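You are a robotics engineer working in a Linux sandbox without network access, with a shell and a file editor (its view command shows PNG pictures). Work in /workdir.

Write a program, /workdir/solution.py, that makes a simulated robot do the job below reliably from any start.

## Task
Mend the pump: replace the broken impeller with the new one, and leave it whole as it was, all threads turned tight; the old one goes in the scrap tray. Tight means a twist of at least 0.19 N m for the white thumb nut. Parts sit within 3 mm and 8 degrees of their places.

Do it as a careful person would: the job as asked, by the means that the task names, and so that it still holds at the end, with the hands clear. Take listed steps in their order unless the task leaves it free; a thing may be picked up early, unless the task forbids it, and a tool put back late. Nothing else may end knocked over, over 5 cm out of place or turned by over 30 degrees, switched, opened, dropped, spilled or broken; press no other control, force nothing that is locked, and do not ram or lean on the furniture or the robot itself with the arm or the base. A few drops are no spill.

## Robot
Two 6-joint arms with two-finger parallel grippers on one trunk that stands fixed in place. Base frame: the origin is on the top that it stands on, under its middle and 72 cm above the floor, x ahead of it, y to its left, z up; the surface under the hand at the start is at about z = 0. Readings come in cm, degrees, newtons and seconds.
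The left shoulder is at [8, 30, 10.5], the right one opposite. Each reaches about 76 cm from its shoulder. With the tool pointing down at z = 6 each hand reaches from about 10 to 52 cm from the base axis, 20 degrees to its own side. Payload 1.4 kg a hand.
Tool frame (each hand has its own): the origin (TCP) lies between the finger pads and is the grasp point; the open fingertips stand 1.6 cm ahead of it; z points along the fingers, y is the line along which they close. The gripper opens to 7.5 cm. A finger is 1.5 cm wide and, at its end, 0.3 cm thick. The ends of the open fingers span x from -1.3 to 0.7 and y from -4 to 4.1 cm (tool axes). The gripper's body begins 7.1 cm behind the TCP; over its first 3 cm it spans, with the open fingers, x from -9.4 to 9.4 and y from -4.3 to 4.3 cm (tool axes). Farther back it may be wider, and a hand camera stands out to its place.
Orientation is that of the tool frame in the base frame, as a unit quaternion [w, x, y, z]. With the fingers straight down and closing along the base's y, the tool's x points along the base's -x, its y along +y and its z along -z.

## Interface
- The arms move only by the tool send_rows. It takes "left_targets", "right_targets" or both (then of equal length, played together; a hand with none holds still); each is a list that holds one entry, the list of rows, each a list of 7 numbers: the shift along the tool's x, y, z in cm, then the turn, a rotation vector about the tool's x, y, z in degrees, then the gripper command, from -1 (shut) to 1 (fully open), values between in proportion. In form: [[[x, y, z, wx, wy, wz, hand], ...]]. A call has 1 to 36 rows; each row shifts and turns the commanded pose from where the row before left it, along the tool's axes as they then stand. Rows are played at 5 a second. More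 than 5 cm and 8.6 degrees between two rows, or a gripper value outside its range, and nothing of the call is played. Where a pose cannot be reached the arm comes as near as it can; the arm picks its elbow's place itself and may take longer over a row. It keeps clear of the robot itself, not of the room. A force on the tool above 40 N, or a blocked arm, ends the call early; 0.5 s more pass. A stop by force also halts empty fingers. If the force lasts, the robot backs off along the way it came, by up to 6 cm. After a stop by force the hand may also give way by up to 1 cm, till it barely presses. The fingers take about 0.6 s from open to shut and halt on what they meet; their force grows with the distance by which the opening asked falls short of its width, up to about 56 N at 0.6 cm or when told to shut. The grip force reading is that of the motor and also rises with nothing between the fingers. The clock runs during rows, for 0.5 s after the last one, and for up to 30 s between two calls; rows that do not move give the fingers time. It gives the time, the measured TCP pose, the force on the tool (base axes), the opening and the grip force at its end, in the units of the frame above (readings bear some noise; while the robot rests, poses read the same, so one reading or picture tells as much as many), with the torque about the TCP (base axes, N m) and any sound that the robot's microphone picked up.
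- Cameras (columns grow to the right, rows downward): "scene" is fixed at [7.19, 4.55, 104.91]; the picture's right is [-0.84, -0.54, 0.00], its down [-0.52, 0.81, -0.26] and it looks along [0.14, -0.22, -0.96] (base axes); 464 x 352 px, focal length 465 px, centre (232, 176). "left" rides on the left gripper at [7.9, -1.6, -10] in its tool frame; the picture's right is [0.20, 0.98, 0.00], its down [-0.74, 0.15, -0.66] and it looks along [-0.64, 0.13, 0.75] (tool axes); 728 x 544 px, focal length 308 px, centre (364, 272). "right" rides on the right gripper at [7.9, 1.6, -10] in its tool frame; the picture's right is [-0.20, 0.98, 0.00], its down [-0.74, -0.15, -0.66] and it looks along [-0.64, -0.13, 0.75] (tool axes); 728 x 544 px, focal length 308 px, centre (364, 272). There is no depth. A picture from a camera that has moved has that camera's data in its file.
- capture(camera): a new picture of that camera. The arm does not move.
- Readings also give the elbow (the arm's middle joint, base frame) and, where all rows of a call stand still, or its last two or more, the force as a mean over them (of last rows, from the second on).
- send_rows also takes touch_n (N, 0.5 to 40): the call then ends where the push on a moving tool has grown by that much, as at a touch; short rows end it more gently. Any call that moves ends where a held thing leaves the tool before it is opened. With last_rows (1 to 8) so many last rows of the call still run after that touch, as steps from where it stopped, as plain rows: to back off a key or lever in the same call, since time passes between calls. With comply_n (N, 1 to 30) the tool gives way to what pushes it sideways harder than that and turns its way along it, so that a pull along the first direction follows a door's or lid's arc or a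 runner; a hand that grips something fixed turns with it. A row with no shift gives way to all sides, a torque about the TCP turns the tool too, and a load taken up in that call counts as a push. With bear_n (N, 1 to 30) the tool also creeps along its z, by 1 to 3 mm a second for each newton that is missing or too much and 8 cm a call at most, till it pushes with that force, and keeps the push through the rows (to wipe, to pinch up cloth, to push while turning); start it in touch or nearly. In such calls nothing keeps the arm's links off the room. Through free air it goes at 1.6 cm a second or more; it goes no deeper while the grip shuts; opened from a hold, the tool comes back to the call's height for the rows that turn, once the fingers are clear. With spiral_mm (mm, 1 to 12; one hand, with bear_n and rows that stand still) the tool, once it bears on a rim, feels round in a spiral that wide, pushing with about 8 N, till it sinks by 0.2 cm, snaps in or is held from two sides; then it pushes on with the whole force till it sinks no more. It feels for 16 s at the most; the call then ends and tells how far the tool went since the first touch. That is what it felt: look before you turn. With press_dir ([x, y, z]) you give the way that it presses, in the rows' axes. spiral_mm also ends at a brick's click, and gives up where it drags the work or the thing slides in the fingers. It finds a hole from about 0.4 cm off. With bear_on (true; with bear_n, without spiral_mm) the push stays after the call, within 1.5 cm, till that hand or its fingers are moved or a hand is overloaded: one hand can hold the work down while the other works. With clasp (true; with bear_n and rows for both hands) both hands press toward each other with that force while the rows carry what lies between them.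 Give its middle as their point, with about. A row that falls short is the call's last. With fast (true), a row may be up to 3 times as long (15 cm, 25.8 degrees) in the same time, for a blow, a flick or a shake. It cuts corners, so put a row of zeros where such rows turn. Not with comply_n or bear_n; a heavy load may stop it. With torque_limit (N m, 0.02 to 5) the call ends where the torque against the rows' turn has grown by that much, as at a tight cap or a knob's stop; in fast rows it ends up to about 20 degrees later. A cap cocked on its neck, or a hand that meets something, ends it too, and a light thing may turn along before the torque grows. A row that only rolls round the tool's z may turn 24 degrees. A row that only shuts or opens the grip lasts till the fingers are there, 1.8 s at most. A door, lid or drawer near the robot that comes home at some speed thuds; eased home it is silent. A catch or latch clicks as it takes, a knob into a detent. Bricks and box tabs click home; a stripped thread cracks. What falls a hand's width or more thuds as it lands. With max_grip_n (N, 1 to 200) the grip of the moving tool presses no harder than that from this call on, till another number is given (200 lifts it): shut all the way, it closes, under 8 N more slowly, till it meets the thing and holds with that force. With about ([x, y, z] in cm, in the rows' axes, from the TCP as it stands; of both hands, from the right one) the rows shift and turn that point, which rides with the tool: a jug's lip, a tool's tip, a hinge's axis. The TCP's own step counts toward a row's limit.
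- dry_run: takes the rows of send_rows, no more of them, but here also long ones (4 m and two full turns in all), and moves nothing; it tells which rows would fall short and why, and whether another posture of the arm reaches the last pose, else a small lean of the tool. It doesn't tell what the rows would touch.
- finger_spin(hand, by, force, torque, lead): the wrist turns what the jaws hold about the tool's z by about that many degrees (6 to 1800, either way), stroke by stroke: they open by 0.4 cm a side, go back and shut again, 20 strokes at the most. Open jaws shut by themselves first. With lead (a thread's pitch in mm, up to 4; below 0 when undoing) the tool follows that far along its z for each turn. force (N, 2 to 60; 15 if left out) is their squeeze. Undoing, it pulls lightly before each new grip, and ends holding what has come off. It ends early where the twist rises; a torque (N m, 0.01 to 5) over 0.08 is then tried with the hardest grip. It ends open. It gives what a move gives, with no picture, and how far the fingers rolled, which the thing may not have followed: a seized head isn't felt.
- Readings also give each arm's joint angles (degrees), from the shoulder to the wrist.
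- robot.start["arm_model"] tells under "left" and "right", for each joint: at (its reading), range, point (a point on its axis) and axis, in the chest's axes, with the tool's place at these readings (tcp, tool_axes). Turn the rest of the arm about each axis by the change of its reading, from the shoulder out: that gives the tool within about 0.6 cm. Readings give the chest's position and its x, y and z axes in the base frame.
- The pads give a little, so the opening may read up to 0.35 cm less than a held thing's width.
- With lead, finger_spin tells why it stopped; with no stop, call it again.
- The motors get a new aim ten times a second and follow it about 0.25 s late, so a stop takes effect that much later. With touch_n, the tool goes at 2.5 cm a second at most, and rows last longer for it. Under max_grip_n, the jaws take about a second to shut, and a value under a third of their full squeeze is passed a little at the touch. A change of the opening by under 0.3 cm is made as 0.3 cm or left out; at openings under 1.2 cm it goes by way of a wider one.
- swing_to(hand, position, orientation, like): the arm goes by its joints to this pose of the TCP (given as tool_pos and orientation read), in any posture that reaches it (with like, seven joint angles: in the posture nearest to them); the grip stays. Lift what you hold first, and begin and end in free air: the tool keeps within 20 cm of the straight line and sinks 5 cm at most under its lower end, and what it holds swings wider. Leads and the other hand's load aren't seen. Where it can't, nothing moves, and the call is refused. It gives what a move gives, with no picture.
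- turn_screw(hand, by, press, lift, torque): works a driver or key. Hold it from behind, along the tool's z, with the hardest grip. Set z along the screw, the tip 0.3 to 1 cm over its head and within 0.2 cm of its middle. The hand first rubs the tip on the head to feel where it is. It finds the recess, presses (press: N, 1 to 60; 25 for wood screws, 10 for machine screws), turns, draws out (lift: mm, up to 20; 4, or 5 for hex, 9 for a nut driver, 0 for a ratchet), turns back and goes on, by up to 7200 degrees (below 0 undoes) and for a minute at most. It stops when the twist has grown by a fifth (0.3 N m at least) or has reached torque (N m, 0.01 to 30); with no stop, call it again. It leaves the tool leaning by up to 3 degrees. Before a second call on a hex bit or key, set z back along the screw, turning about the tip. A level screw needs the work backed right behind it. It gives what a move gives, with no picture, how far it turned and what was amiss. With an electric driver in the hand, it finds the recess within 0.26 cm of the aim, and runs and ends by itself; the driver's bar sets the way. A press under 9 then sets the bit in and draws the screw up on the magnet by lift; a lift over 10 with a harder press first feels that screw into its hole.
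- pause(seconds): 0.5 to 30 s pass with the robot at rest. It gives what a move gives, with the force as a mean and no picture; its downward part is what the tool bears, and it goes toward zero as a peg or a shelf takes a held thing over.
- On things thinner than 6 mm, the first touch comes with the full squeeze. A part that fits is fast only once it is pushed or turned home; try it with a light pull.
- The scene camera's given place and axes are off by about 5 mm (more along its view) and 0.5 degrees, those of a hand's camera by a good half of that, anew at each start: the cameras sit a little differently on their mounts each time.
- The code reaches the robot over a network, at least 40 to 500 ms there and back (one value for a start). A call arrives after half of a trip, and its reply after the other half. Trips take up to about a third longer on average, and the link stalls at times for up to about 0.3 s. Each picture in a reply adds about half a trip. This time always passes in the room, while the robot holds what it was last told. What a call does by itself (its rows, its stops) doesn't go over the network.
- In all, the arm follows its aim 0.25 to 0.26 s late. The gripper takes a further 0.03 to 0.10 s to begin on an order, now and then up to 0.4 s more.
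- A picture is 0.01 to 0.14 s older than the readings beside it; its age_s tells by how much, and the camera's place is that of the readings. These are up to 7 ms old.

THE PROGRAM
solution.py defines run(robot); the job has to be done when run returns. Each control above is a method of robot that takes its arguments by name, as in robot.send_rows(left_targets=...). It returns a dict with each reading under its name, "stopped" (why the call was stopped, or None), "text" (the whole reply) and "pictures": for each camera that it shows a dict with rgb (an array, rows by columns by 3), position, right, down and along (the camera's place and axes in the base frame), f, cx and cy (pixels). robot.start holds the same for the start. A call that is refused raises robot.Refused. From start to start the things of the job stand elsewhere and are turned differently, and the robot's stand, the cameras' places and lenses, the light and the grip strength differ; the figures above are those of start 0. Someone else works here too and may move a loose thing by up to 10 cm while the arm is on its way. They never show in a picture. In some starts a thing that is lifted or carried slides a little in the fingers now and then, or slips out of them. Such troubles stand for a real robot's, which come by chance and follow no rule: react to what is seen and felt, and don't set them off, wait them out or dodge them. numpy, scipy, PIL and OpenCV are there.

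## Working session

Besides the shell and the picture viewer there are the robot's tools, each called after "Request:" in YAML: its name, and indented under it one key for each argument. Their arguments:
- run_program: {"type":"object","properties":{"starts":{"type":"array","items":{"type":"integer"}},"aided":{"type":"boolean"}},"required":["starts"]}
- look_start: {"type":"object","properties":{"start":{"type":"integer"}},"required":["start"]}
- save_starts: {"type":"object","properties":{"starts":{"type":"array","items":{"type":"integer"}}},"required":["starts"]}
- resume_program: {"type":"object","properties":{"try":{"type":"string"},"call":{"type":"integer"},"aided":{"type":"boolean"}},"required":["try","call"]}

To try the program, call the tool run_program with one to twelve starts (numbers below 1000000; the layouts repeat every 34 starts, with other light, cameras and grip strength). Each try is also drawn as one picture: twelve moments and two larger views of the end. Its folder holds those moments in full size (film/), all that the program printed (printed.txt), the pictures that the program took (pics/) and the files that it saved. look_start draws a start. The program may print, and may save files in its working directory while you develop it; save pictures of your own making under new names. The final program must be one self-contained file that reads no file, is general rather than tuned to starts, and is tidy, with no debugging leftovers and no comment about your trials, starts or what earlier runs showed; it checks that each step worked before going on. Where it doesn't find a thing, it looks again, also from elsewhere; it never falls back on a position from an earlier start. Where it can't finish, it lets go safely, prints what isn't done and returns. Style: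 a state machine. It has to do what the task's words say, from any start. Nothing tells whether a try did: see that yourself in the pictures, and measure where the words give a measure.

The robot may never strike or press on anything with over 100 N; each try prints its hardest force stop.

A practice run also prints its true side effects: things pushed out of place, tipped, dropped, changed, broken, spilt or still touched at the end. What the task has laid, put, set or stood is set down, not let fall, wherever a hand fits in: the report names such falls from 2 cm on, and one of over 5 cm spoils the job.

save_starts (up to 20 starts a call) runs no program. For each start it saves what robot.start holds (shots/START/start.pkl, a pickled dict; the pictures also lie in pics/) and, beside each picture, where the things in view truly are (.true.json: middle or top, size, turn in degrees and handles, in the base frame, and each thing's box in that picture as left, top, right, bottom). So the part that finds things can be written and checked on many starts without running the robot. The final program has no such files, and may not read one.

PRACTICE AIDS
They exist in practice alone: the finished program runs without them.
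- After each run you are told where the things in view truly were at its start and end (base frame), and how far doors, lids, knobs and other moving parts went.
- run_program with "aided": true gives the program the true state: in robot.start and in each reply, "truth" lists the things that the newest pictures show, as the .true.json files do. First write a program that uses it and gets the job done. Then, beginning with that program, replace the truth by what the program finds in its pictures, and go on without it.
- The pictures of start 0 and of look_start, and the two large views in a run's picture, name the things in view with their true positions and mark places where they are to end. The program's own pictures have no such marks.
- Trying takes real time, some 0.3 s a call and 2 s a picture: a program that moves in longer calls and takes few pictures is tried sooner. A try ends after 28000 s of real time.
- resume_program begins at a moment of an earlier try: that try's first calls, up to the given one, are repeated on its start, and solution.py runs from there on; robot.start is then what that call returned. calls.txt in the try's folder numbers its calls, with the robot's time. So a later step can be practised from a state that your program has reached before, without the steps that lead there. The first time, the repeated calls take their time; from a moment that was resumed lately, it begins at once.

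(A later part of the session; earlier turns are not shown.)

```bash
cd /workdir; cat src/f3_fitter.py
```

```text
# ---------------------------------------------------------------- work on the pump

class Fitter(Handler):
    """It also takes the parts off the pump and fits them on again."""

    THREAD = 6 * 360  # degrees from a nut's seat to the end of its stud
    PITCH = 0.1
    TIGHT = 0.40      # N m as read; the wrist's own friction is about 0.07 of it

    def back_off(self):
        """Take the hand straight up from where a step has failed. A part that sticks in the pump is left there."""
        arm, part = self.arm, self.load
        arm.command = arm.read.copy()
        if not part:
            arm.go(min(arm.gap + 1.5, 7.5))
        rise = self.bench.passing_height(self.grip[:2, 3]) + self.hang - self.grip[2, 3]
        if rise > 0 and self.move(shifted(arm.tool, (0, 0, rise)), 2, shift=0.5, touch_n=20) and part:
            if norm((arm.tool @ part.held - self.bench.pump @ part.seat)[:3, 3]) < part.entry + 0.3:
                self.leave_in_pump()

    # ---- the cover, the cap and the impellers

    def take_out(self, part):
        """Draw a part straight up out of the pump."""
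        arm, bench = self.arm, self.bench
        z, clear = part.seat[2, 3] + part.hold, 13.0 + part.hold
        yaw = self.best_yaw(bench.pump[:2, 3], (z, clear))
        if yaw is None:
            raise Trouble(f"the {part.name} is out of reach")
        arm.go(part.width + 2.0)
        self.come_over((0, 0), bench.ceiling, yaw)
        self.glide(gripping(*bench.pump[:2, 3], z + 1, yaw), 3, shift=1.5)
        self.see_pump()
        x, y, floor = bench.pump[:3, 3]
        arm.settle(gripping(x, y, floor + z + part.proud, yaw), 0.12, 1.0)
        self.shut_on(part, shifted(bench.pump @ part.seat, (0, 0, part.proud)))
        z, part.proud = z + part.proud, 0.0
        self.move(gripping(x, y, floor + z + 1.2, yaw), 2, shift=0.2)
        log("drawn", arm)
        if self.grip[2, 3] < floor + z + 0.7:
            self.leave_in_pump()
            raise Trouble(f"the {part.name} does not come out")
        self.glide(gripping(x, y, floor + clear, yaw), 3, shift=0.6)
        self.see_load(arm.look())

    def come_over(self, point, z, yaw):
        """Bring the empty hand over a point of the pump, as a picture from there shows it."""
        for _ in range(3):
            spot = apply(self.bench.pump, (*point[:2], 0))[:2]
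            self.travel(gripping(*spot, z, yaw))
            self.see_pump(learn=True)
            if norm(apply(self.bench.pump, (*point[:2], 0))[:2] - spot) < 1.0:
                return
        raise Moved("the pump does not stay in its place")

    def over(self, goal, height):
        """The tool pose that holds the load this high over a pose in the pump."""
        return shifted(self.bench.pump @ goal, (0, 0, height)) @ inv(self.load.held)

    def height_over(self, goal):
        return float((self.arm.tool @ self.load.held - self.bench.pump @ goal)[2, 3])

    def bring(self):
        """Carry the load over its seat; gives the nearest pose in the pump in which it fits."""
        part, bench = self.load, self.bench
        seat = bench.pump @ part.seat
        facing = yaw_of(gripping(0, 0, 0, self.outward(seat[:3, 3])) @ part.held) - yaw_of(seat)
        goals = [part.seat @ upright(0, 0, 0, facing + wrap(-facing, part.period) + k * part.period)
                 for k in (0, -1, 1, -2, 2, -3, 3)]
        top = bench.ceiling - part.seat[2, 3]
        goal = next((g for g in goals if self.is_free(self.over(g, 0)) and self.is_free(self.over(g, top))), goals[0])
        outside = [tool for tool in self.best_route(self.over(goal, top))
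                   if norm((tool @ part.held - bench.pump)[:2, 3]) > part.radius + 7]
        if outside and not part.small:
            self.travel(outside[-1], 2)
            self.check_load()
        self.travel(self.over(goal, top))
        self.see_pump(self.check_load(), learn=True)
        return goal

    def line_up(self, goal):
        """Hold the load just over its stud or shaft, by pictures that show both."""
        arm, height = self.arm, self.load.entry + 0.35
        self.glide(self.over(goal, height + 0.5), 2, shift=1.5)
        for _ in range(4):
            arm.settle(self.over(goal, height))
            self.see_pump(self.check_load())
            log("lined", (offset(self.bench.pump @ goal, arm.tool @ self.load.held), arm.reply["clock"]))
            if norm((self.over(goal, height) - arm.tool)[:2, 3]) < 0.1:
                break

    def press(self, goal, force, seconds, **options):
        """Push the load straight down; gives its height over the goal."""
        down = self.arm.tool[:3, :3].T @ (0, 0, -1)
        self.move(int(5 * seconds), bear_n=force, press_dir=[round(float(v), 3) for v in down], **options)
        log("press", self.arm)
        log("height", round(self.height_over(goal), 2))
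        return self.height_over(goal)

    def enter(self, goal):
        """Bring the load down onto its stud or shaft, feeling round for it if need be; whether it went on."""
        entry = self.load.entry
        self.line_up(goal)
        if self.press(goal, 5, 1.4) > entry - 0.1:
            self.press(goal, 8, 1, spiral_mm=4)
        if self.height_over(goal) < entry - 0.1:
            return True
        self.move(shifted(self.arm.aim, (0, 0, 0.9)), 2, shift=0.3)
        return False

    def fit_in(self, push):
        """Put the load on its shaft or studs and push it home."""
        part = self.load
        goal = self.bring()
        if not any(self.enter(goal) for _ in range(3)):
            raise Trouble(f"the {part.name} does not go on")
        if self.press(goal, push, 1.5 + 0.6 * self.height_over(goal)) > 0.35:
            self.press(goal, min(push + 6, 30), 1, spiral_mm=2)
        if self.height_over(goal) > 0.5:
            raise Trouble(f"the {part.name} does not go home")
        self.leave_in_pump()

    def leave_in_pump(self):
        part, arm = self.load, self.arm
        part.fitted, part.berth, self.load = True, None, None
        arm.command = arm.read.copy()
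        arm.go(part.width + 1.6, 1, shifted(arm.aim, (0, 0, part.height - part.hold + 0.8)), 4, shift=1.5)

    def is_home(self, part):
        """See from over a fitted part how far it stands proud of its seat."""
        view = self.arm.look()
        self.see_pump(view)
        seat, steps = self.bench.pump @ part.seat, spread_over(z=np.arange(-0.2, part.entry + 0.4, 0.1))
        fit = view.find(part.outline, seat, (0.05, 0.05, 1, 1, 1, 3), 0, steps)
        log("seated", view, fit)
        log("proud", offset(seat, fit.place))
        part.proud = max(offset(seat, fit.place)[2], 0.0) if fit.score > 0.4 else 0.0
        return fit.score > 0.4 and part.proud < 0.2

    # ---- the thumb nuts

    def stud(self, nut):
        """The point at which the fingertips hold a nut on its stud."""
        rise = self.PITCH * np.clip(nut.undone, 0, self.THREAD) / 360
        return apply(self.bench.pump @ nut.seat, (0, 0, nut.hold + rise))

    def swing(self, nut):
        """The least, middle and greatest yaw at which the hand can turn a nut on its stud."""
        centre = self.stud(nut)
        middle = self.best_yaw(centre, (8.7, 13.8))
        if middle is None:
            raise Trouble(f"{nut.name} is out of reach")
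        ends = []
        for way in (-10, 10):
            yaw = middle
            while abs(yaw + way - self.outward(centre)) < 101 and self.can_reach(centre, (8.7, 10.6), yaw + way):
                yaw += way
            ends.append(yaw)
        if ends[1] - ends[0] < 30:
            raise Trouble(f"there is no room to turn {nut.name}")
        return ends[0], middle, ends[1]

    def yaw_about(self, centre):
        """The hand's yaw, counted from the direction of a point from the arm's foot."""
        return self.outward(centre) + wrap(yaw_of(self.grip) - self.outward(centre))

    def arc(self, centre, z, yaw, rate, start=None):
        """Tool poses round an upright line to this height and yaw, from the hand's own or the start's."""
        start = start or (self.grip[2, 3], self.yaw_about(centre))
        count = int(np.ceil(abs(yaw - start[1]) / rate + 1e-6))
        return [gripping(*centre[:2], *step) for step in np.linspace(start, (z, yaw), count + 1)[1:]]

    def stroke(self, nut, start, end, look=False, rate=14, **options):
        """Turn the open hand to the yaw start, grip the nut and turn it to the yaw end; gives why it stopped."""
        centre = self.stud(nut)
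        ready = [3.9, *self.arc(centre, centre[2], start, 22), 2]
        if look:
            self.glide(*ready, 2, turn=24)
            self.see_pump()
            centre = self.stud(nut)
            ready = [gripping(*centre, start)]
        rise = self.PITCH * (end - start) / 360
        turning = [*self.arc(centre, centre[2] + rise, end, rate, (centre[2], start)), 1]
        if options:
            self.glide(*ready, 0.0, turn=24)
            stop = self.move(*turning, turn=rate + 0.4, **options)
        else:
            stop = self.glide(*ready, 0.0, *turning, turn=24)
        log("stroke", self.arm)
        if abs(self.arm.gap - nut.width) > 0.35:
            raise Trouble(f"the fingers did not get {nut.name}")
        nut.undone += self.yaw_about(centre) - start
        return stop

    def comes_off(self):
        """Pull lightly on the gripped nut; whether it follows."""
        before, aim = self.grip[2, 3], self.arm.aim
        for lift, least in ((0.45, 0.2), (0.9, 0.55)):
            self.move(shifted(aim, (0, 0, lift + before - (aim @ inv(LEANING))[2, 3])), 2, shift=0.25)
            log("pull", self.arm)
            if self.grip[2, 3] - before < least:
                self.move(aim)
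                return False
        return True

    def reach_down_to(self, nut, middle, yaw):
        """Bring the open fingers round a nut on its stud, at this yaw."""
        self.arm.go(4.0)
        self.come_over(nut.seat[:2, 3], 12.5, middle)
        centre = self.stud(nut)
        self.glide(*self.arc(centre, 10.8, yaw, 20), 2, turn=24)
        self.glide(gripping(*centre, yaw), 1, shift=1)

    def unscrew(self, nut):
        """Turn a nut off its stud and lift it."""
        low, middle, high = self.swing(nut)
        self.reach_down_to(nut, middle, low)
        for count in range(int(1.5 * self.THREAD / (high - low))):
            self.stroke(nut, low, high, look=count % 4 == 1)
            if nut.undone > self.THREAD - 280 and self.comes_off():
                break
        else:
            raise Trouble(f"{nut.name} does not come off")
        nut.fitted, nut.undone, self.load = False, self.THREAD, nut
        nut.held = nut.gripped = inv(LEANING) @ upright(0, 0, -nut.hold)
        centre, z = self.stud(nut), self.grip[2, 3] + 0.5
        self.glide(gripping(*centre[:2], z, high), *self.arc(centre, 13.8, middle, 14, (z, high)), 1, turn=24)

    def start_thread(self):
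        """Set the nut in the hand on its stud and turn it till it holds."""
        nut, arm = self.load, self.arm
        low, middle, high = self.swing(nut)
        start, end = min(middle + 60, high), max(middle - 60, low)
        self.bring()
        for _ in range(4):
            self.glide(*self.arc(self.stud(nut), 10.8, start, 14), 2, turn=24)
            if not self.enter(nut.seat @ upright(0, 0, 0, yaw_of(arm.tool @ nut.held) - yaw_of(self.bench.pump))):
                continue
            axis = pose((arm.tool @ nut.held)[:3, 3])
            turns = [upright(0, 0, self.PITCH * angle / 360 - 0.1, angle)
                     for angle in np.linspace(0, end - start, int((start - end) / 12) + 1)]
            self.move(*(axis @ turn @ inv(axis) @ arm.aim for turn in turns), 1, turn=24)
            log("started", arm)
            if not self.comes_off():
                nut.fitted, nut.berth, nut.undone, self.load = True, None, self.THREAD + end - start, None
                return
        raise Trouble(f"{nut.name} does not take its thread")

    def run_down(self, nut):
        """Turn a started nut till it bears on the cover."""
        low, _, high = self.swing(nut)
        for count in range(int(1.5 * self.THREAD / (high - low))):
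            rate = 8 if nut.undone - (high - low) < 320 else 14
            if self.stroke(nut, high, low, count % 4 == 0, rate, torque_limit=0.25):
                log("undone", round(nut.undone))
                return
        raise Trouble(f"{nut.name} does not come to its seat")

    def tighten(self, nut):
        """Turn a seated nut on in small steps till the wrist feels it tight."""
        arm = self.arm
        low, middle, high = self.swing(nut)
        start = min(max(middle + 20, low + 70), high)
        self.stroke(nut, start, start - 4, rate=4)
        centre = self.stud(nut)
        for yaw in np.arange(start - 8, low - 1, -3.0):
            self.move(gripping(*centre, yaw), 1)
            log("twist", arm)
            if arm.torque[2] > self.TIGHT:
                break
        else:
            raise Trouble(f"{nut.name} does not get tight")
        arm.go(4.0, 1, gripping(*centre[:2], centre[2] + 2.2, yaw), 4, shift=1.5)
```

```bash
cd /workdir; cat src/g_job.py; cat dev/xa.py; cat build.sh; ls runs | tail -20; tail -c 1500 solution.py | cut -c1-200
```

```text
# ---------------------------------------------------------------- the job, as a state machine

class Job:
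    """Each state is a method that does one step, checks it and gives the next state.

    When a step fails, the recovery states bring hands and parts into order and then take it up again.
    """

    TRIES = 7

    def __init__(self, robot):
        self.robot, self.bench = robot, Bench()
        self.workers = [Fitter(Arm(robot, side), self.bench) for side in ("right", "left")]
        self.main, self.helper = self.workers
        self.main.other, self.helper.other = self.helper, self.main
        self.done = set()           # the parts that are where they are to end
        self.surveyed = False       # whether the pump and the trays are known to be where they were seen
        self.state = self.survey
        self.step = self.fetch_spare  # the state of the job itself that is due
        self.failures = 0

    def run(self):
        while self.state:
            log("STATE", self)
            try:
                working = self.state == self.step
                self.state = self.state()
                if working:
                    self.step, self.failures = self.state, 0
            except (Trouble, self.robot.Refused) as trouble:
                print(f"{self.state.__name__}: {trouble}")
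                self.surveyed &= not isinstance(trouble, Moved)
                self.failures += 1
                self.state = self.back_off if self.failures < self.TRIES else self.give_up

    def use(self, worker):
        """Make way for an arm."""
        worker.other.park()
        worker.check_camera()
        return worker

    def fetch(self, part, worker, for_pump=True):
        """Have an arm pick a part up; if it lies beyond that arm's reach, the other sets it nearer."""
        self.bring_near(part, worker)
        self.use(worker).pick_up(part, for_pump)

    def bring_near(self, part, worker):
        if not worker.reaches(part.spot, part):
            self.use(worker.other).pick_up(part, for_pump=False)
            worker.other.lay_down(worker)

    # ---- getting ready

    def survey(self):
        """Find the things on the table, moving the arms where they hide one."""
        bench = self.bench
        missing = [bench.find_pump, bench.find_leaflet, bench.scrap.find, bench.spares.find]
        for inward in (None, 0, 30, 60):
            for worker in self.workers:
                if inward is not None and (worker.arm.side == "right" or bench.shelf is not None):
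                    worker.stand_by(worker.high_pose(inward))
            for camera in ("scene",) if inward is None else ("scene", "left", "right"):
                view = View(self.robot.capture(camera=camera)["pictures"][camera])
                missing = [find for find in missing if not find(view)]
                if not missing:
                    return self.get_ready
        raise Moved("the pump, the leaflet or a tray is not to be seen")

    def get_ready(self):
        """Give the pump to the nearer arm, and calibrate that arm on it."""
        bench = self.bench
        self.main, self.helper = sorted(self.workers, key=lambda w: norm(bench.pump[:2, 3] - w.arm.base))
        self.main.park()
        from_afar = bench.pump
        self.use(self.main).calibrate()
        shift = (*(bench.pump - from_afar)[:2, 3], 0)
        bench.leaflet = shifted(bench.leaflet, shift)
        for tray in (bench.scrap, bench.spares):
            tray.place = shifted(tray.place, shift)
        if bench.new.gripped is None:
            bench.new.place = bench.spares.place @ pose((0, 0, Tray.FLOOR))
        self.surveyed = True
        return self.put_in_order

    def scrap_spot(self, worker):
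        """A spot in the scrap tray that this arm reaches, or None."""
        centre = self.bench.scrap.place[:2, 3]
        spots = (centre - polar(nearer, worker.outward(centre)) for nearer in (0, 2))
        return next((spot for spot in spots if worker.reaches(spot, self.bench.old)), None)

    def fetch_spare(self):
        """Get the new impeller within the main arm's reach, and plan where the other parts will lie."""
        bench = self.bench
        self.bring_near(bench.new, self.main)
        self.use(self.main)
        if self.scrap_spot(self.main) is None:
            self.main.free_spot(bench.old, self.helper)
        for part in (bench.cover, *bench.nuts, bench.cap):
            self.main.free_spot(part)
            log("berth", part.berth)
        return self.take_off_nut

    # ---- taking the pump apart

    def take_off_nut(self):
        nut = next((nut for nut in self.bench.nuts if nut.fitted), None)
        if nut is None:
            return self.take_off_cover
        self.use(self.main).unscrew(nut)
        self.main.lay_down()
        return self.take_off_nut

    def lay_aside(self, part, other=None):
        if part.fitted:
            self.use(self.main).take_out(part)
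            self.main.lay_down(other)

    def take_off_cover(self):
        self.lay_aside(self.bench.cover)
        return self.take_off_cap

    def take_off_cap(self):
        self.lay_aside(self.bench.cap)
        return self.scrap_old_impeller

    def scrap_old_impeller(self):
        old, tray = self.bench.old, self.bench.scrap
        worker = next((w for w in (self.main, self.helper) if self.scrap_spot(w) is not None), None)
        if worker is None:
            raise Moved("the scrap tray is out of reach")
        if worker is self.helper:
            self.lay_aside(old, self.helper)
        if old.fitted:
            self.use(worker).take_out(old)
        elif not tray.holds(old):
            self.fetch(old, worker, for_pump=False)
        if worker.load:
            spot = self.scrap_spot(worker)
            if not tray.surrounds(worker.hold_over(spot), spot):
                raise Moved("the scrap tray is not where it was")
            worker.set_down(spot)
        if not tray.holds(old):
            raise Trouble("the old impeller is not in the scrap tray")
        self.done.add(old)
        return self.fit_new_impeller

    # ---- putting it together

    def put_on(self, part, push):
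        if part.fitted:
            self.use(self.main).take_out(part)
            self.main.lay_down()
        self.fetch(part, self.main)
        self.main.fit_in(push)
        if not self.main.is_home(part):
            raise Trouble(f"the {part.name} is not home")
        self.done.add(part)

    def fit_new_impeller(self):
        self.put_on(self.bench.new, 8)
        return self.fit_cap

    def fit_cap(self):
        self.put_on(self.bench.cap, 28)
        return self.fit_cover

    def fit_cover(self):
        self.put_on(self.bench.cover, 8)
        return self.screw_on_nut

    def screw_on_nut(self):
        nut = next((nut for nut in self.bench.nuts if nut not in self.done), None)
        if nut is None:
            return self.stand_clear
        main = self.use(self.main)
        if nut.fitted and self.failures > 2:
            main.unscrew(nut)
            main.lay_down()
        if nut.fitted:
            main.reach_down_to(nut, *main.swing(nut)[1:])
        else:
            self.fetch(nut, main)
            main.start_thread()
        main.run_down(nut)
        main.tighten(nut)
        if not main.is_home(nut) and nut.undone > 300:
            raise Trouble(f"{nut.name} is not home")
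        self.done.add(nut)
        return self.screw_on_nut

    def stand_clear(self):
        for worker in self.workers:
            worker.park()
        print("The pump is mended.")

    # ---- when a step has failed

    def back_off(self):
        for worker in self.workers:
            if worker.arm.mount is not None and not worker.parked:
                worker.back_off()
        return self.put_in_order if self.surveyed else self.survey

    def put_in_order(self):
        """Empty the hands, find any lost part, and take it out of the way if it lies on the pump or in a tray."""
        bench = self.bench
        for worker in self.workers:
            if worker.load:
                self.use(worker).lay_down()
        for part in bench.parts:
            if part.lost:
                workers = sorted(self.workers, key=lambda w: w.parked)
                if not any(self.use(worker).search(part) for worker in workers):
                    raise Trouble(f"the {part.name} is not to be found")
            tray = {bench.old: bench.scrap, bench.new: bench.spares}.get(part)
            if part.fallen and part.place is not None and bench.floor(part.spot) > 0 and not (tray and tray.holds(part)):
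                self.fetch(part, self.main, for_pump=False)
                self.main.lay_down()
        return self.step

    def give_up(self):
        """Set down what the hands hold, take them away and say what is left to do."""
        for worker in self.workers:
            if worker.arm.mount is None:
                continue
            with suppress(Trouble, self.robot.Refused):
                if worker.load:
                    worker.back_off()
                if worker.load:
                    worker.lay_down()
            with suppress(Trouble, self.robot.Refused):
                if worker.load:
                    worker.let_down(self.bench.floor(worker.grip[:2, 3]))
                worker.back_off()
                worker.park()
        left = [part.name for part in self.bench.parts if part not in self.done]
        print(f"Stopped at {self.step.__name__}. Not done: {', '.join(left) or 'taking the hands away'}.")


def run(robot):
    Job(robot).run()
import sys as _sys
def run(robot):
    _out=_sys.stdout; f=open('log.txt','w')
    class Tee:
        def write(s,t): f.write(t); f.flush(); s.buf+=t; *L,s.buf=s.buf.split('\n'); [_out.write(l[:200]+'\n') for l in L if not l.startswith(('  ','=='))]
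        def flush(s): pass
    t=_sys.stdout=Tee(); t.buf=''
    robot=_SPY[0]=Spy(robot); job=None
    if 'BLOBS' in globals() and robot.start['clock']>1:
        key=min(BLOBS,key=lambda c:abs(c-robot.start['clock'])); job=restore(robot,BLOBS[key]); B=Bench()
        for p,q in zip(job.bench.parts,B.parts):
            for k,v in vars(q).items():
                if k not in ('fitted','berth','place','held','gripped','lost','fallen','undone','proud','period') or not hasattr(p,k): setattr(p,k,v)
        for p,q in ((job.bench.scrap,B.scrap),(job.bench.spares,B.spares)): p.height,p.outline=q.height,q.outline
        if not hasattr(job,'step'):
            job.step,job.surveyed,job.done=job.state,True,set(job.tight); job.main.parked,job.helper.parked=False,True
            for n in job.bench.nuts: n.undone=0 if n.fitted else 2160
        for w in job.workers:
            if w.arm.sightings and isinstance(w.arm.sightings[0][2],str):
                w.arm.sightings=[(j,T,E[2,3],np.array([0,0,12,4,4,0.])) for j,T,n,E in w.arm.sightings]
    job=job or Job(robot)
    if 'TRIES' in globals(): Job.TRIES=TRIES
    try: experiment(job,robot) if 'experiment' in globals() else job.run()
    finally: _sys.stdout=_out
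#!/bin/bash
# ./build.sh            -> final solution.py (log lines stripped)
# ./build.sh x1 x2 ...  -> dev solution.py (core + hook + dev files)
cd /workdir
cat src/*.py > dev/core.py
cat dev/core.py dev/hook.py > dev/lib.py
if [ $# -gt 0 ]; then cat dev/lib.py > solution.py; for f in "$@"; do cat dev/$f.py >> solution.py; done
else grep -vE '^\s*log\(' dev/core.py | python3 -c "import sys;print(sys.stdin.read().rstrip())" > solution.py; fi
python3 -c "import ast;ast.parse(open('solution.py').read())"
012_start3
012_start5
012_start8
013_start3
013_start5
013_start8
014_start3
015_start18
015_start2
015_start3
015_start7
017_start0
017_start18
017_start2
017_start26
017_start3
017_start5
017_start7
017_start8
018_start7
    checkpoint(job,'end')
import sys as _sys
def run(robot):
    _out=_sys.stdout; f=open('log.txt','w')
    class Tee:
        def write(s,t): f.write(t); f.flush(); s.buf+=t; *L,s.buf=s.buf.split('\n'); [_out.write(l[:200]+'\n') for l in L if not l.startswith(('  ','=='))]
        def flush(s): pass
    t=_sys.stdout=Tee(); t.buf=''
    robot=_SPY[0]=Spy(robot); job=None
    if 'BLOBS' in globals() and robot.start['clock']>1:
        key=min(BLOBS,key=lambda c:abs(c-robot.start['clock'])); job=restore(robot,BLOBS[key]); B=Bench()
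        for p,q in zip(job.bench.parts,B.parts):
            for k,v in vars(q).items():
                if k not in ('fitted','berth','place','held','gripped','lost','fallen','undone','proud','period') or not hasattr(p,k): setattr(p,k,v)
        for p,q in ((job.bench.scrap,B.scrap),(job.bench.spares,B.spares)): p.height,p.outline=q.height,q.outline
        if not hasattr(job,'step'):
            job.step,job.surveyed,job.done=job.state,True,set(job.tight); job.main.parked,job.helper.parked=False,True
            for n in job.bench.nuts: n.undone=0 if n.fitted else 2160
        for w in job.workers:
            if w.arm.sightings and isinstance(w.arm.sightings[0][2],str):
                w.arm.sightings=[(j,T,E[2,3],np.array([0,0,12,4,4,0.])) for j,T,n,E in w.arm.sightings]
    job=job or Job(robot)
    if 'TRIES' in globals(): Job.TRIES=TRIES
    try: experiment(job,robot) if 'experiment' in globals() else job.run()
    finally: _sys.stdout=_out
```

Request:
resume_program:
  try: "017_start7"
  call: 185
  aided: true

```text
start 7: the program ran to its end; ended at 964 s after 141 calls; force stops 0; side effects: none; picture: runs/019_start7/film.png
truly, at the start (base frame, cm): drain pump body middle [29.8, -14.3, 5.2], turned -126.0 degrees; new impeller middle [23.8, 13.0, 1.9], turned -92.0 degrees; grey pump cover middle [30.7, -14.9, 10.0], turned -126.0 degrees; orange shaft cap middle [29.8, -14.3, 10.3], turned -126.0 degrees; white thumb nut middle [34.2, -17.5, 9.2], turned -126.0 degrees; white thumb nut middle [30.4, -8.9, 9.2], turned -126.0 degrees; white thumb nut middle [24.9, -16.4, 9.2], turned -126.0 degrees; blue spares tray middle [23.8, 13.0, 0.6], turned -92.0 degrees; scrap tray middle [25.5, -38.6, 1.3], turned -74.0 degrees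; pump leaflet middle [56.5, -11.7, 13.3], turned -78.0 degrees
truly, at the end (base frame, cm): drain pump body middle [26.3, -8.4, 5.2], turned -115.0 degrees; new impeller middle [19.4, -0.3, 1.5], turned -108.0 degrees; grey pump cover middle [40.0, -27.0, 2.1], turned -152.0 degrees; orange shaft cap middle [38.0, -47.5, 0.8], turned 144.0 degrees; white thumb nut middle [16.0, -7.8, 0.8], turned 150.0 degrees; white thumb nut middle [12.6, 0.4, 0.8], turned 14.0 degrees; white thumb nut middle [36.7, 0.6, 0.8], turned 119.0 degrees; broken impeller middle [29.3, -41.0, 1.9], turned -168.0 degrees; scrap tray top [25.0, -39.8, 0.4], turned -62.0 degrees; blue spares tray middle [23.8, 13.0, 0.6], turned -92.0 degrees; pump leaflet middle [56.9, -11.6, 13.3], turned -77.0 degrees; scrap tray middle [25.0, -39.8, 1.3], turned -62.0 degrees
t1 TROUBLE the right arm was stopped: right hand out of reach, approached as far as the arm can
t3 TROUBLE the right arm was stopped: right hand out of reach, approached as far as the arm can
t4 TROUBLE the fingers did not get the cap
t5 TROUBLE the right arm was stopped: stopped in row 31 (right hand): the arm was blocked; the commanded pose is now the measured one
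t6 TROUBLE the right arm was stopped: right hand out of reach, approached as far as the arm can
```

```bash
cd /workdir; ls runs/019_start7 | head -100; cut -c1-230 runs/019_start7/log.txt | head -250
```

```text
calls.pk
calls.txt
film
film.png
log.txt
pics
printed.txt
solution.py
state_185_t1.pk
state_201_t2.pk
state_246_t3.pk
state_253_t4.pk
state_318_t5.pk
state_322_t6.pk
state_326_end.pk
v188_thumb_nut_1.pkl
v188_thumb_nut_1.png
v198_load.pkl
v198_load.png
v201_thumb_nut_1.pkl
v201_thumb_nut_1.png
v204_cap.pkl
v204_cap.png
v217_search.pkl
v217_search.png
v220_cap.pkl
v220_cap.png
v222_cap.pkl
v222_cap.png
v234_cap.pkl
v234_cap.png
v236_cap.pkl
v236_cap.png
v242_load.pkl
v242_load.png
v246_cap.pkl
v246_cap.png
v249_thumb_nut_3.pkl
v249_thumb_nut_3.png
v256_cap.pkl
v256_cap.png
v271_cap.pkl
v271_cap.png
v273_cap.pkl
v273_cap.png
v286_search.pkl
v286_search.png
v289_cap.pkl
v289_cap.png
v291_cap.pkl
v291_cap.png
v304_cap.pkl
v304_cap.png
v306_cap.pkl
v306_cap.png
v308_cap.pkl
v308_cap.png
== t1
  #188   warmth (0.13, 0.71)
  #188 see thumb nut 1 0.98 n=60 (14.80 -8.67 0.39 | 0.0 0.0 67.5) | nut[15.5,-9.1,0.8]y-165t0
  #188 turn over ((107.36602454946849, np.float64(107.62759835244526), -33, 42), array([15. , -8.5]), 67.34042773306484)
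  #192 t=603.6 shut (14.98 -9.19 0.97 | -46.9 -19.0 107.7) lag=[-0.18 -0.   -0.03] F=[ 1.  -0.4  2.2] Tz=0.0 gap=2.38   | nut[15.6,-9.1,0.8]y-165t0
t1 TROUBLE the right arm was stopped: right hand out of reach, approached as far as the arm can
  #198 see load 0.60 n=62 (14.49 -8.82 4.00 | -43.5 27.3 25.6) | nut[15.5,-8.7,3.0]y157t49
  #198 slid (0.36, 0.5, array([ 0.01,  0.04,  0.37,  4.99, -2.04,  0.01]))
  #199 t=624.2 touch (14.94 -8.50 1.05 | 0.4 0.0 67.7) lag=[0. 0. 0.] F=[-1.7 -2.6  2.4] Tz=0.0 gap=2.38 stopped in row 16 (right hand): the force on the tool changed by as mu  | nut[15.6,-8.7,1.2]y156t48
  #201   warmth (0.15, 0.68)
  #201   made out [(0.51, 0, array([15.5, -7.1])), (0.48, 38, array([15.7, -6.8])), (0.48, 90, array([15.9, -6.5])), (0.45, 38, array([15.3, -6.6])), (0.44, 90, array([16. , -6.5])), (0.38, 90, array([14.9, -8.2]))]
  #201   warmth (0.15, 0.68)
  #201 see thumb nut 1 0.68 n=60 (15.54 -7.06 0.01 | -0.0 -0.0 97.1) | nut[16.0,-7.8,0.8]y150t0
== t2
  #204   warmth (2.24, 0.71)
  #204 see cap 0.85 n=54 (38.99 -41.42 -0.13 | 0.0 -0.0 -179.7) | cap[39.6,-41.3,0.8]y180t0
  #204 turn over ((102.65248793052959, np.float64(-99.09112191991171), -38, 42), array([ 39. , -41.5]), 50.79202273037863)
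  #208 t=652.3 shut (39.06 -40.82 0.58 | 52.8 -12.0 -99.3) lag=[-0.08 -0.15 -0.08] F=[ 0.2 -0.3  0.7] Tz=0.03 gap=1.55   | cap[39.9,-41.3,0.8]y-179t0
  #212 t=667.0 touch (39.30 -41.10 0.06 | 21.9 -18.1 50.6) lag=[0. 0. 0.] F=[-3.2  2.9 -0.7] Tz=0.0 gap=1.55 stopped in row 19 (right hand): the force on the tool changed by as mu  | cap[40.1,-40.7,1.0]y-39t82
  #217   made out [(0.59, 90, array([ 39. , -41.7])), (0.57, 90, array([ 40. , -40.5])), (0.55, 90, array([ 39.1, -41.7])), (0.5, 90, array([ 35.1, -28.2])), (0.41, 0, array([ 24.2, -38.8])), (0.4, 180, array([ 28.8, -36.1]))]
  #217   warmth (1.25, 0.54)
  #217 see search 0.80 n=55 (39.03 -41.67 0.82 | -90.0 90.0 44.6) | cap[40.1,-40.7,0.8]y-39t90
  #220   warmth (2.21, 0.69)
  #220   made out [(0.53, 90, array([ 39.9, -40.4])), (0.46, 90, array([ 39. , -41.5])), (0.43, 90, array([ 39.8, -40.3])), (0.29, 0, array([ 39.4, -40.8])), (0.27, 180, array([ 39. , -40.7])), (0.25, 90, array([ 44. , -40.1]))]
  #220   warmth (2.22, 0.69)
  #220 see cap 0.69 n=54 (39.86 -40.40 0.82 | 90.0 -90.0 -131.6) | cap[40.1,-40.7,0.8]y-39t90
  #220 turn over ((16.34483274308683, np.float64(48.384915060520655), 42, -33), array([ 39. , -41.5]), 50.79202273037863)
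  #222   warmth (2.28, 0.83)
  #222   made out [(0.72, 90, array([ 39.7, -40.5])), (0.67, 90, array([ 39.7, -40.5])), (0.37, 0, array([ 39.4, -41. ])), (0.35, 90, array([ 39. , -41.6])), (0.31, 180, array([ 39.3, -41. ])), (0.22, 90, array([ 41.2, -35.7]))]
  #222   warmth (2.28, 0.83)
  #222 see cap 0.94 n=54 (39.73 -40.50 0.83 | 90.0 -90.0 -129.6) | cap[40.1,-40.7,0.8]y-39t90
  #225 t=701.2 shut (39.37 -40.82 0.56 | 20.9 -18.4 48.4) lag=[ 0.13 -0.01  0.01] F=[-0.3  1.3  1.9] Tz=-0.06 gap=1.52   | cap[40.0,-40.5,0.8]y-43t90
  #229 t=712.8 touch (38.78 -41.89 0.75 | -40.8 34.5 51.3) lag=[0. 0. 0.] F=[-4.4  0.4  0.1] Tz=0.01 gap=1.52 stopped in row 16 (right hand): the force on the tool changed by as mu {'the right forearm leant on something, up to 6 N
  #234   warmth (2.22, 0.71)
  #234   made out [(0.65, 0, array([ 39.1, -41.4])), (0.48, 90, array([ 39.6, -41.8])), (0.4, 90, array([ 39.7, -41.6])), (0.38, 90, array([ 38.5, -41. ])), (0.37, 180, array([ 39. , -41.4])), (0.14, 90, array([ 43.2, -42.1]))]
  #234   warmth (2.22, 0.71)
  #234 see cap 0.93 n=54 (39.13 -41.44 0.00 | -0.0 -0.0 -128.1) | cap[39.8,-41.3,0.8]y-6t0
  #236   warmth (1.94, 0.7)
  #236   made out [(0.63, 0, array([ 39. , -41.4])), (0.5, 90, array([ 39.4, -41.7])), (0.48, 90, array([ 39.5, -41.6])), (0.4, 90, array([ 38.5, -42. ])), (0.36, 180, array([ 38.9, -41.3])), (0.25, 90, array([ 40. , -39.2]))]
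  #236   warmth (1.94, 0.7)
  #236 see cap 0.81 n=54 (39.02 -41.38 -0.00 | 0.0 -0.0 -128.1) | cap[39.8,-41.3,0.8]y-6t0
  #239 t=733.0 shut (39.02 -41.38 0.32 | 0.0 -0.1 -19.7) lag=[ 0.09 -0.06  0.02] F=[ 2.7 -0.4  4.8] Tz=0.06 gap=1.55   | cap[39.9,-41.2,0.8]y-6t0
  #242 see load 0.74 n=31 (38.98 -41.46 2.21 | 0.1 0.3 -128.4) | cap[39.8,-41.2,3.0]y-4t0
  #242   firm (0.62, 0.68, array([-0.1 ,  0.14, -0.14, -0.44,  0.83, -0.  ]))
  #244 t=743.3 touch (38.87 -41.47 0.29 | -0.0 -0.1 -20.0) lag=[0. 0. 0.] F=[-3.9  1.7  0.9] Tz=-0.04 gap=1.52 stopped in row 12 (right hand): the force on the tool changed by as mu  | cap[39.7,-41.2,0.8]y-4t0
  #246   warmth (2.18, 0.71)
  #246 see cap 0.91 n=54 (39.05 -41.55 -0.04 | 0.0 -0.0 -128.5) | cap[39.7,-41.2,0.8]y-4t0
== t3
  #249   warmth (0.21, 0.95)
  #249 see thumb nut 3 0.82 n=60 (36.05 0.94 0.04 | 0.0 0.0 6.1) | nut[36.7,0.6,0.8]y119t0
  #249 turn over ((121.8870281883366, np.float64(125.86449252084336), -23, 37), array([36. ,  0.5]), -4.497999899078721)
t3 TROUBLE the right arm was stopped: right hand out of reach, approached as far as the arm can
== t4
  #256   warmth (2.23, 0.8)
  #256 see cap 0.91 n=54 (39.00 -41.51 -0.04 | -0.0 -0.0 -128.5) | cap[39.7,-41.2,0.8]y-4t0
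  #256 turn over ((102.6503818453438, np.float64(-99.22828048472708), -38, 42), array([ 39. , -41.5]), 50.79202273037863)
  #262 t=793.6 shut (39.14 -40.97 0.48 | 52.4 -11.9 -99.2) lag=[ 0.53  0.19 -0.6 ] F=[-3.5  2.4  0.7] Tz=-0.03 gap=1.55   | cap[40.0,-41.3,0.8]y-3t0
  #266 t=808.6 touch (38.57 -41.34 0.42 | 20.6 -17.2 50.1) lag=[0. 0. 0.] F=[-3.4  2.4  0.1] Tz=0.01 gap=1.55 stopped in row 20 (right hand): the force on the tool changed by as mu  | cap[39.3,-41.1,1.0]y141t80
  #271   made out [(0.49, 90, array([ 39. , -40.6])), (0.44, 90, array([ 38.9, -40.5])), (0.43, 90, array([ 38.1, -41.7])), (0.34, 0, array([ 38.5, -41. ])), (0.23, 180, array([ 38.6, -41.2])), (0.09, 90, array([ 44.4, -41.1]))]
  #271   warmth (2.16, 0.71)
  #271 see cap 0.67 n=54 (38.97 -40.64 0.82 | 90.0 -90.0 -132.5) | cap[39.1,-41.0,0.8]y139t90
  #273   warmth (2.15, 0.69)
  #273   made out [(0.54, 90, array([ 38.9, -40.7])), (0.47, 90, array([ 38. , -41.8])), (0.37, 0, array([ 38.5, -41.1])), (0.36, 90, array([ 38.8, -40.6])), (0.24, 180, array([ 38.3, -41.1])), (0.12, 90, array([ 43.8, -42.6]))]
  #273   warmth (2.14, 0.69)
  #273 see cap 0.78 n=54 (38.93 -40.66 0.82 | 90.0 -90.0 -132.8) | cap[39.1,-41.0,0.8]y139t90
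  #273 turn over ((17.40423495868852, np.float64(47.21253590350464), -33, 42), array([ 39. , -41.5]), 50.79202273037863)
  #277 t=835.2 shut (38.10 -41.61 0.59 | -39.1 36.7 47.4) lag=[-0.1  -0.01 -0.06] F=[0.5 0.3 2.2] Tz=-0.01 gap=1.55   | cap[39.1,-41.1,0.8]y137t90
  #281 t=847.3 touch (39.18 -41.36 0.14 | 21.8 -18.3 50.5) lag=[0. 0. 0.] F=[-1.4  0.8  1.7] Tz=0.0 gap=1.55 stopped in row 19 (right hand): the force on the tool changed by as mu  | cap[39.8,-41.2,0.9]y125t165
  #286   made out [(0.65, 180, array([ 39.3, -41.7])), (0.65, 180, array([ 39.3, -41.7])), (0.65, 90, array([ 26.4, -20.9])), (0.62, 90, array([ 25.8, -20.6])), (0.54, 90, array([ 25.9, -21.8])), (0.43, 180, array([ 29.2, -36.2]))
  #286   warmth (0.91, 0.57)
  #286 see search 0.87 n=54 (39.26 -41.65 1.50 | 0.0 -0.0 -129.5) | cap[39.8,-41.2,0.8]y124t180
  #289   warmth (2.13, 0.72)
  #289   made out [(0.59, 180, array([ 39. , -41.5])), (0.46, 90, array([ 39.7, -41.8])), (0.41, 90, array([ 39.6, -41.9])), (0.35, 0, array([ 38.9, -41.3])), (0.34, 90, array([ 39.4, -41.8])), (0.2, 90, array([ 38.7, -41.9]))]
  #289   warmth (2.13, 0.72)
  #289 see cap 0.77 n=62 (39.04 -41.49 1.51 | 0.0 0.0 -107.3) | cap[39.8,-41.2,0.8]y124t180
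  #289 turn over ((102.64312214407539, np.float64(-99.17729250281693), -38, 42), array([ 39. , -41.5]), 50.79202273037863)
  #291   warmth (1.55, 0.61)
  #291   made out [(0.66, 180, array([ 39.2, -41.4])), (0.49, 90, array([ 39.1, -42.2])), (0.48, 90, array([ 38.6, -40.9])), (0.38, 90, array([ 40. , -41.5])), (0.32, 90, array([ 39.1, -42. ])), (0.3, 0, array([ 39.3, -41.3]))]
  #291   warmth (1.55, 0.61)
  #291 see cap 0.92 n=62 (39.23 -41.42 1.50 | 0.0 -0.0 24.6) | cap[39.8,-41.2,0.8]y124t180
  #295 t=884.7 shut (39.24 -40.81 0.51 | 52.7 -11.9 -99.3) lag=[ 0.2  -0.   -0.02] F=[ 1.1 -1.2  1.7] Tz=0.03 gap=1.58   | cap[40.1,-41.3,0.8]y124t180
  #299 t=899.4 touch (39.02 -41.31 0.05 | 21.6 -17.5 50.2) lag=[0. 0. 0.] F=[-0.1  0.2  1.9] Tz=-0.01 gap=1.58 stopped in row 20 (right hand): the force on the tool changed by as mu  | cap[39.8,-41.0,0.9]y-49t99
  #304   made out [(0.59, 90, array([ 38.1, -41.6])), (0.56, 90, array([ 38. , -41.6])), (0.55, 90, array([ 39. , -40.5])), (0.32, 0, array([ 38.6, -41.1])), (0.23, 180, array([ 38.3, -40.8])), (0.12, 90, array([ 45.5, -42.3]))]
  #304   warmth (2.08, 0.65)
  #304 see cap 0.84 n=61 (38.06 -41.62 0.81 | -90.0 90.0 52.4) | cap[39.3,-40.8,0.8]y-39t90
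  #306   warmth (2.0, 0.68)
  #306   made out [(0.48, 90, array([ 39. , -40.3])), (0.48, 90, array([ 38.2, -41.5])), (0.43, 90, array([ 39. , -40.4])), (0.27, 0, array([ 38.6, -40.9])), (0.23, 180, array([ 38.3, -40.8])), (0.09, 90, array([ 44.5, -40.7]))]
  #306   warmth (2.01, 0.68)
  #306 see cap 0.65 n=55 (38.99 -40.28 0.82 | 90.0 -90.0 -125.1) | cap[39.3,-40.8,0.8]y-39t90
  #306 turn over ((12.666922117225658, np.float64(-125.10420382609817), -38, 42), array([ 39. , -41.5]), 50.79202273037863)
  #308   made out [(0.7, 90, array([ 38.3, -41.7])), (0.69, 90, array([ 38.3, -41.7])), (0.4, 180, array([ 38.7, -41.2])), (0.35, 0, array([ 38.6, -41.2])), (0.34, 90, array([ 38. , -40.9])), (0.27, 90, array([ 32.8, -41.9]))]
  #308   warmth (2.11, 0.55)
  #308 see cap 0.91 n=54 (38.27 -41.67 0.83 | -90.0 90.0 51.1) | cap[39.3,-40.8,0.8]y-39t90
  #316 t=936.9 shut (38.86 -40.01 0.91 | 51.0 -39.4 -121.9) lag=[-1.03 -3.28 -3.93] F=[-4.6  2.7 21.5] Tz=-0.04 gap=0.0   | cap[39.4,-41.1,0.8]y-38t89
t4 TROUBLE the fingers did not get the cap
== t5
t5 TROUBLE the right arm was stopped: stopped in row 31 (right hand): the arm was blocked; the commanded pose is now the measured one
== t6
  #323 scene pump [(0.42, '(36.86 24.34 0.05 | 0.0 0.1 40.2)')]
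  #323 scene leaflet [(0.87, '(47.59 -12.22 0.08 | -0.2 0.2 13.1)')]
  #323 scrap tray (np.float32(0.74), 0.75, '(25.41 -38.97 -0.07 | 0.0 0.0 30.4)')
  #323 spares tray (np.float32(0.99), 0.82, '(23.77 13.40 0.06 | 0.0 -0.0 87.3)')
t6 TROUBLE the right arm was stopped: right hand out of reach, approached as far as the arm can
```

View /workdir/runs/019_start7/film.png

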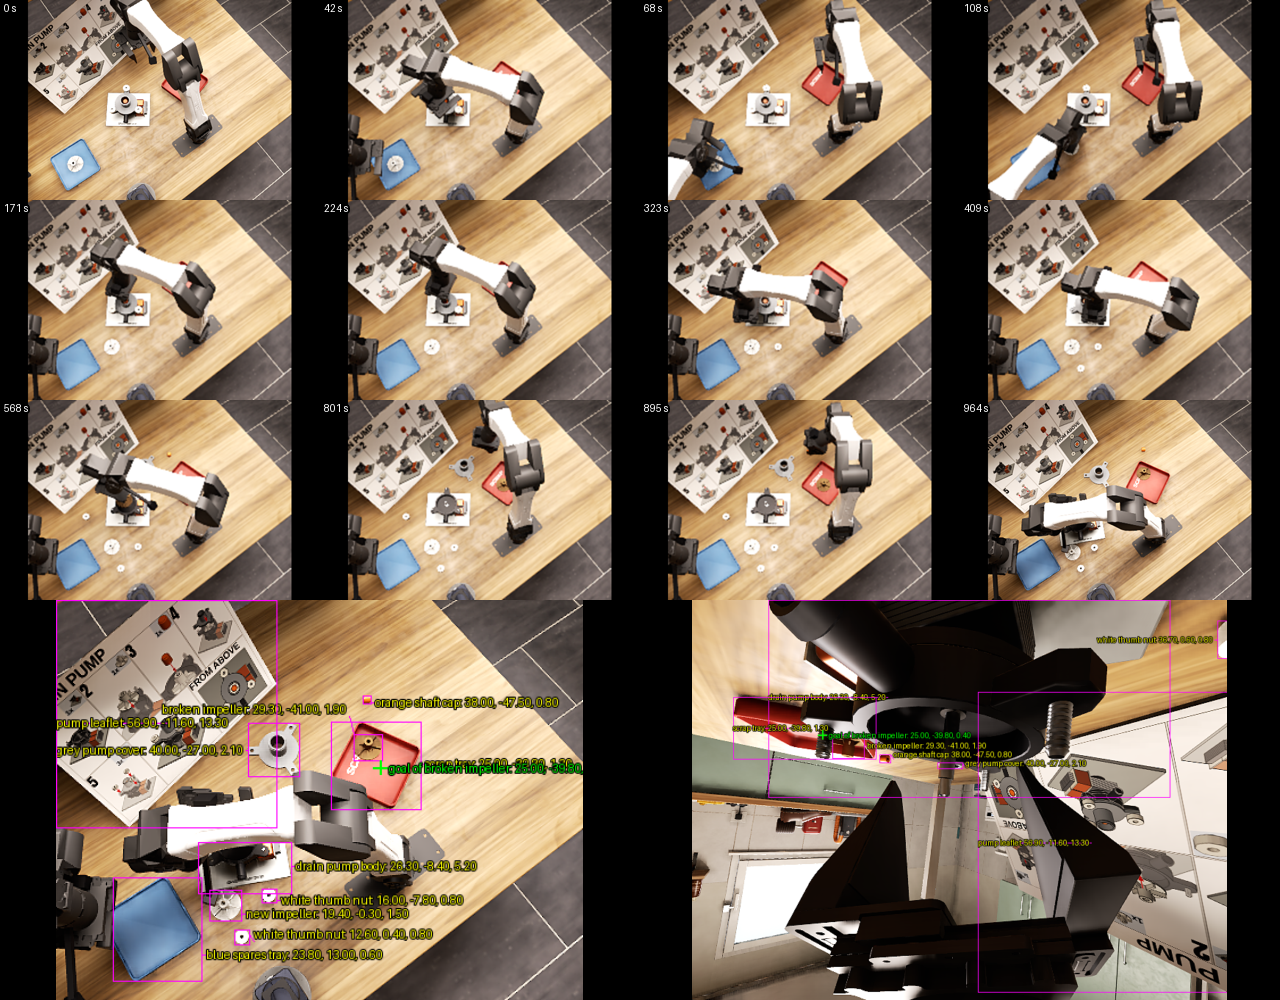

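```bash
cd /workdir; cat dev/hook.py | head -80; python3 - <<'E'
import pickle
C=pickle.load(open('runs/019_start7/calls.pk','rb'))
print(type(C),len(C)); print(C[0] if not isinstance(C,dict) else list(C)[:3])
E
sed -n 186,330p runs/019_start7/calls.txt | cut -c1-200
```

```text
import pickle as _pk
np.set_printoptions(suppress=True,precision=2,linewidth=220)
def f6(T): return '(%.2f %.2f %.2f | %.1f %.1f %.1f)'%(*T[:3,3],*(np.degrees([np.arctan2(-T[1,2],abs(T[2,2])),np.arctan2(T[0,2],abs(T[2,2]))])),yaw_of(T if T[2,2]>0 else T@FLIP))
_STD=('clock','left_','right_','chest','text','truth','pictures','stopped',"right joints","left joints")
def st(a,tag=''):
    r=a.reply; ex={k:v for k,v in r.items() if not k.startswith(_STD)}
    print(f"{tag} t={r['clock']} #{_N[0]} tool={f6(a.tool)} F={a.force} Tq={a.torque} gap={a.gap} gf={r[a.side+'_finger_force']} J={a.joints[[3,5]]} stop={r['stopped']} {ex or ''}")
_N=[0]; _LOG=[]
class Spy:
    def __init__(s,r): s._r=r; s.start=r.start; s.Refused=r.Refused; s.truth=r.start.get('truth')
    def __getattr__(s,n):
        f=getattr(s._r,n)
        def g(**k):
            _N[0]+=1; o=f(**k)
            _pk.dump((_N[0],n,k,{a:b for a,b in o.items() if a not in('pictures','text')},{c:{a:b for a,b in p.items() if a!='rgb'} for c,p in o.get('pictures',{}).items()}),open('calls.pk','ab'))
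            if o.get('truth'): s.truth=o['truth']
            return o
        return g
def tr(robot,*names):
    print('   truth:','; '.join(f"{t['name']} {t['centre']} y{t['yaw']} t{t.get('tilt')}" for t in robot.truth if 'centre' in t and any(n in t['name'] for n in names)))
def draw(v,items,sc=2):
    im=cv2.resize(v.rgb,None,fx=sc,fy=sc,interpolation=cv2.INTER_CUBIC)
    for o,T in items:
        _,u,n=v.trace(o,T)
        for p in u: cv2.circle(im,(int(round((p[0]+.5)*sc-.5)),int(round((p[1]+.5)*sc-.5))),1,(255,0,255),-1)
    return im
def keep(v,tag,**k):
    _pk.dump(dict(picture=dict(rgb=v.rgb,f=v.f,cx=v.centre[0]+.5,cy=v.centre[1]+.5),camera=v.camera,tool=v.tool,gap=v.gap,**k),open(f'v{_N[0]:03d}_{tag}.pkl','wb'))
    cv2.imwrite(f'v{_N[0]:03d}_{tag}.png',v.rgb[...,::-1])
def loadv(f):
    d=_pk.load(open(f,'rb')); return View(d['picture'],d['camera'],d['tool'],d['gap']),d
def save(n,im): cv2.imwrite(n,im[...,::-1])
_SPY=[None]
def _spy(): return _SPY[0]
Spy.__reduce_ex__=lambda s,p:(_spy,())
def tshort(names=None,near=None):
    T=_SPY[0].truth or []
    return ' '.join(f"{t['name'].split()[-1] if 'impeller' not in t['name'] else t['name'][:3]}{t['centre']}y{t['yaw']:.0f}t{t.get('tilt')}".replace(', ',',') for t in T if 'centre' in t and 'leaflet' not in t['name'] and (near is None or norm(np.array(t['centre'][:2])-near[:2])<3.0))
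KEEP=[True]
def log(tag,x=None,fit=None,shape=None):
    if isinstance(x,View):
        print(f"  #{_N[0]} see {tag} {fit.score:.2f} n={fit.count} {f6(fit.place)} | {tshort(near=fit.place[:3,3])}" if fit else f"  #{_N[0]} pic {tag}")
        if KEEP[0]: keep(x,tag.replace(' ','_'),P=fit.place if fit else None)
    elif isinstance(x,Arm):
        r=x.reply; G=x.tool@inv(LEANING); C=x.aim@inv(LEANING)
        ex={k:v for k,v in r.items() if not k.startswith(_STD)}
        print(f"  #{_N[0]} t={r['clock']} {tag} {f6(G)} lag={C[:3,3]-G[:3,3]} F={x.force} Tz={x.torque[2]} gap={x.gap} {(r['stopped'] or '')[:70]} {ex or ''} | {tshort(near=G[:3,3])}")
    elif type(x).__name__=='Job':
        print(f"== {x.state.__name__} #{_N[0]} t={x.main.arm.reply['clock']}"); checkpoint(x,x.state.__name__,False)
    else: print(f"  #{_N[0]} {tag}",'' if x is None else x)
def checkpoint(obj,tag,say=True):
    import sys,types
    m=sys.modules['sol']=types.ModuleType('sol')
    for n,o in list(globals().items()):
        if isinstance(o,(type,types.FunctionType)) and o.__module__ in('<run_path>','sol'): o.__module__='sol'; setattr(m,n,o)
    _pk.dump((obj,_N[0]),open(f'state_{_N[0]:03d}_{tag}.pk','wb'))
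def restore(robot,blob):
    import base64,zlib,io
    class U(_pk.Unpickler):
        def find_class(s,m,n): return globals()[{'Worker':'Fitter'}.get(n,n)] if m=='sol' else super().find_class(m,n)
    obj,_N[0]=U(io.BytesIO(zlib.decompress(base64.b64decode(blob)))).load(); return obj
<class 'tuple'> 5
186
186 584.0 s send_rows
187 590.6 s send_rows
188 591.0 s capture
189 596.8 s send_rows
190 600.1 s send_rows
191 601.8 s send_rows
192 603.6 s send_rows
193 605.3 s send_rows
194 609.2 s send_rows
195 611.3 s send_rows
196 615.8 s send_rows
197 619.0 s send_rows
198 619.5 s capture
199 624.2 s send_rows
200 627.0 s send_rows
201 627.4 s capture
202 629.7 s send_rows
203 637.7 s send_rows
204 638.2 s capture
205 645.1 s send_rows
206 648.6 s send_rows
207 650.4 s send_rows
208 652.3 s send_rows
209 654.1 s send_rows
210 659.4 s send_rows
211 662.1 s send_rows
212 667.0 s send_rows
213 669.7 s send_rows
214 671.0 s send_rows
215 673.8 s send_rows
216 679.7 s send_rows
217 680.1 s capture
218 682.9 s send_rows
219 687.5 s send_rows
220 687.9 s capture
221 693.6 s send_rows
222 694.1 s capture
223 697.7 s send_rows
224 699.5 s send_rows
225 701.2 s send_rows
226 703.0 s send_rows
227 705.6 s send_rows
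228 708.7 s send_rows
229 712.8 s send_rows
230 716.0 s send_rows
231 717.4 s send_rows
232 718.5 s send_rows
233 723.0 s send_rows
234 723.4 s capture
235 726.3 s send_rows
236 726.8 s capture
237 729.3 s send_rows
238 731.0 s send_rows
239 733.0 s send_rows
240 734.5 s send_rows
241 737.5 s send_rows
242 737.9 s capture
243 739.9 s send_rows
244 743.3 s send_rows
245 746.0 s send_rows
246 746.4 s capture
247 748.3 s send_rows
248 755.7 s send_rows
249 756.1 s capture
250 762.4 s send_rows
251 764.0 s send_rows
252 765.4 s send_rows
253 767.0 s send_rows
254 768.3 s send_rows
255 775.4 s send_rows
256 775.8 s capture
257 782.9 s send_rows
258 786.5 s send_rows
259 788.2 s send_rows
260 790.0 s send_rows
261 791.7 s send_rows
262 793.6 s send_rows
263 795.4 s send_rows
264 800.8 s send_rows
265 803.6 s send_rows
266 808.6 s send_rows
267 811.3 s send_rows
268 812.7 s send_rows
269 813.8 s send_rows
270 817.9 s send_rows
271 818.3 s capture
272 821.9 s send_rows
273 822.3 s capture
274 828.1 s send_rows
275 831.5 s send_rows
276 833.4 s send_rows
277 835.2 s send_rows
278 836.9 s send_rows
279 839.9 s send_rows
280 842.6 s send_rows
281 847.3 s send_rows
282 850.1 s send_rows
283 851.2 s send_rows
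284 853.7 s send_rows
285 859.6 s send_rows
286 860.0 s capture
287 862.5 s send_rows
288 867.0 s send_rows
289 867.4 s capture
290 874.7 s send_rows
291 875.1 s capture
292 879.3 s send_rows
293 881.0 s send_rows
294 882.8 s send_rows
295 884.7 s send_rows
296 886.5 s send_rows
297 891.8 s send_rows
298 894.6 s send_rows
299 899.4 s send_rows
300 902.2 s send_rows
301 903.5 s send_rows
302 904.7 s send_rows
303 908.9 s send_rows
304 909.4 s capture
305 912.9 s send_rows
306 913.3 s capture
307 919.8 s send_rows
308 920.2 s capture
309 924.5 s send_rows
310 926.2 s send_rows
311 927.9 s send_rows
312 929.7 s send_rows
313 931.4 s send_rows
314 933.2 s send_rows
315 934.9 s send_rows
316 936.9 s send_rows
317 938.2 s send_rows
318 941.9 s send_rows
319 944.4 s send_rows
320 952.0 s send_rows
321 953.1 s send_rows
322 955.6 s send_rows
323 956.1 s capture
324 961.1 s send_rows
325 962.2 s send_rows
326 963.6 s send_rows
```

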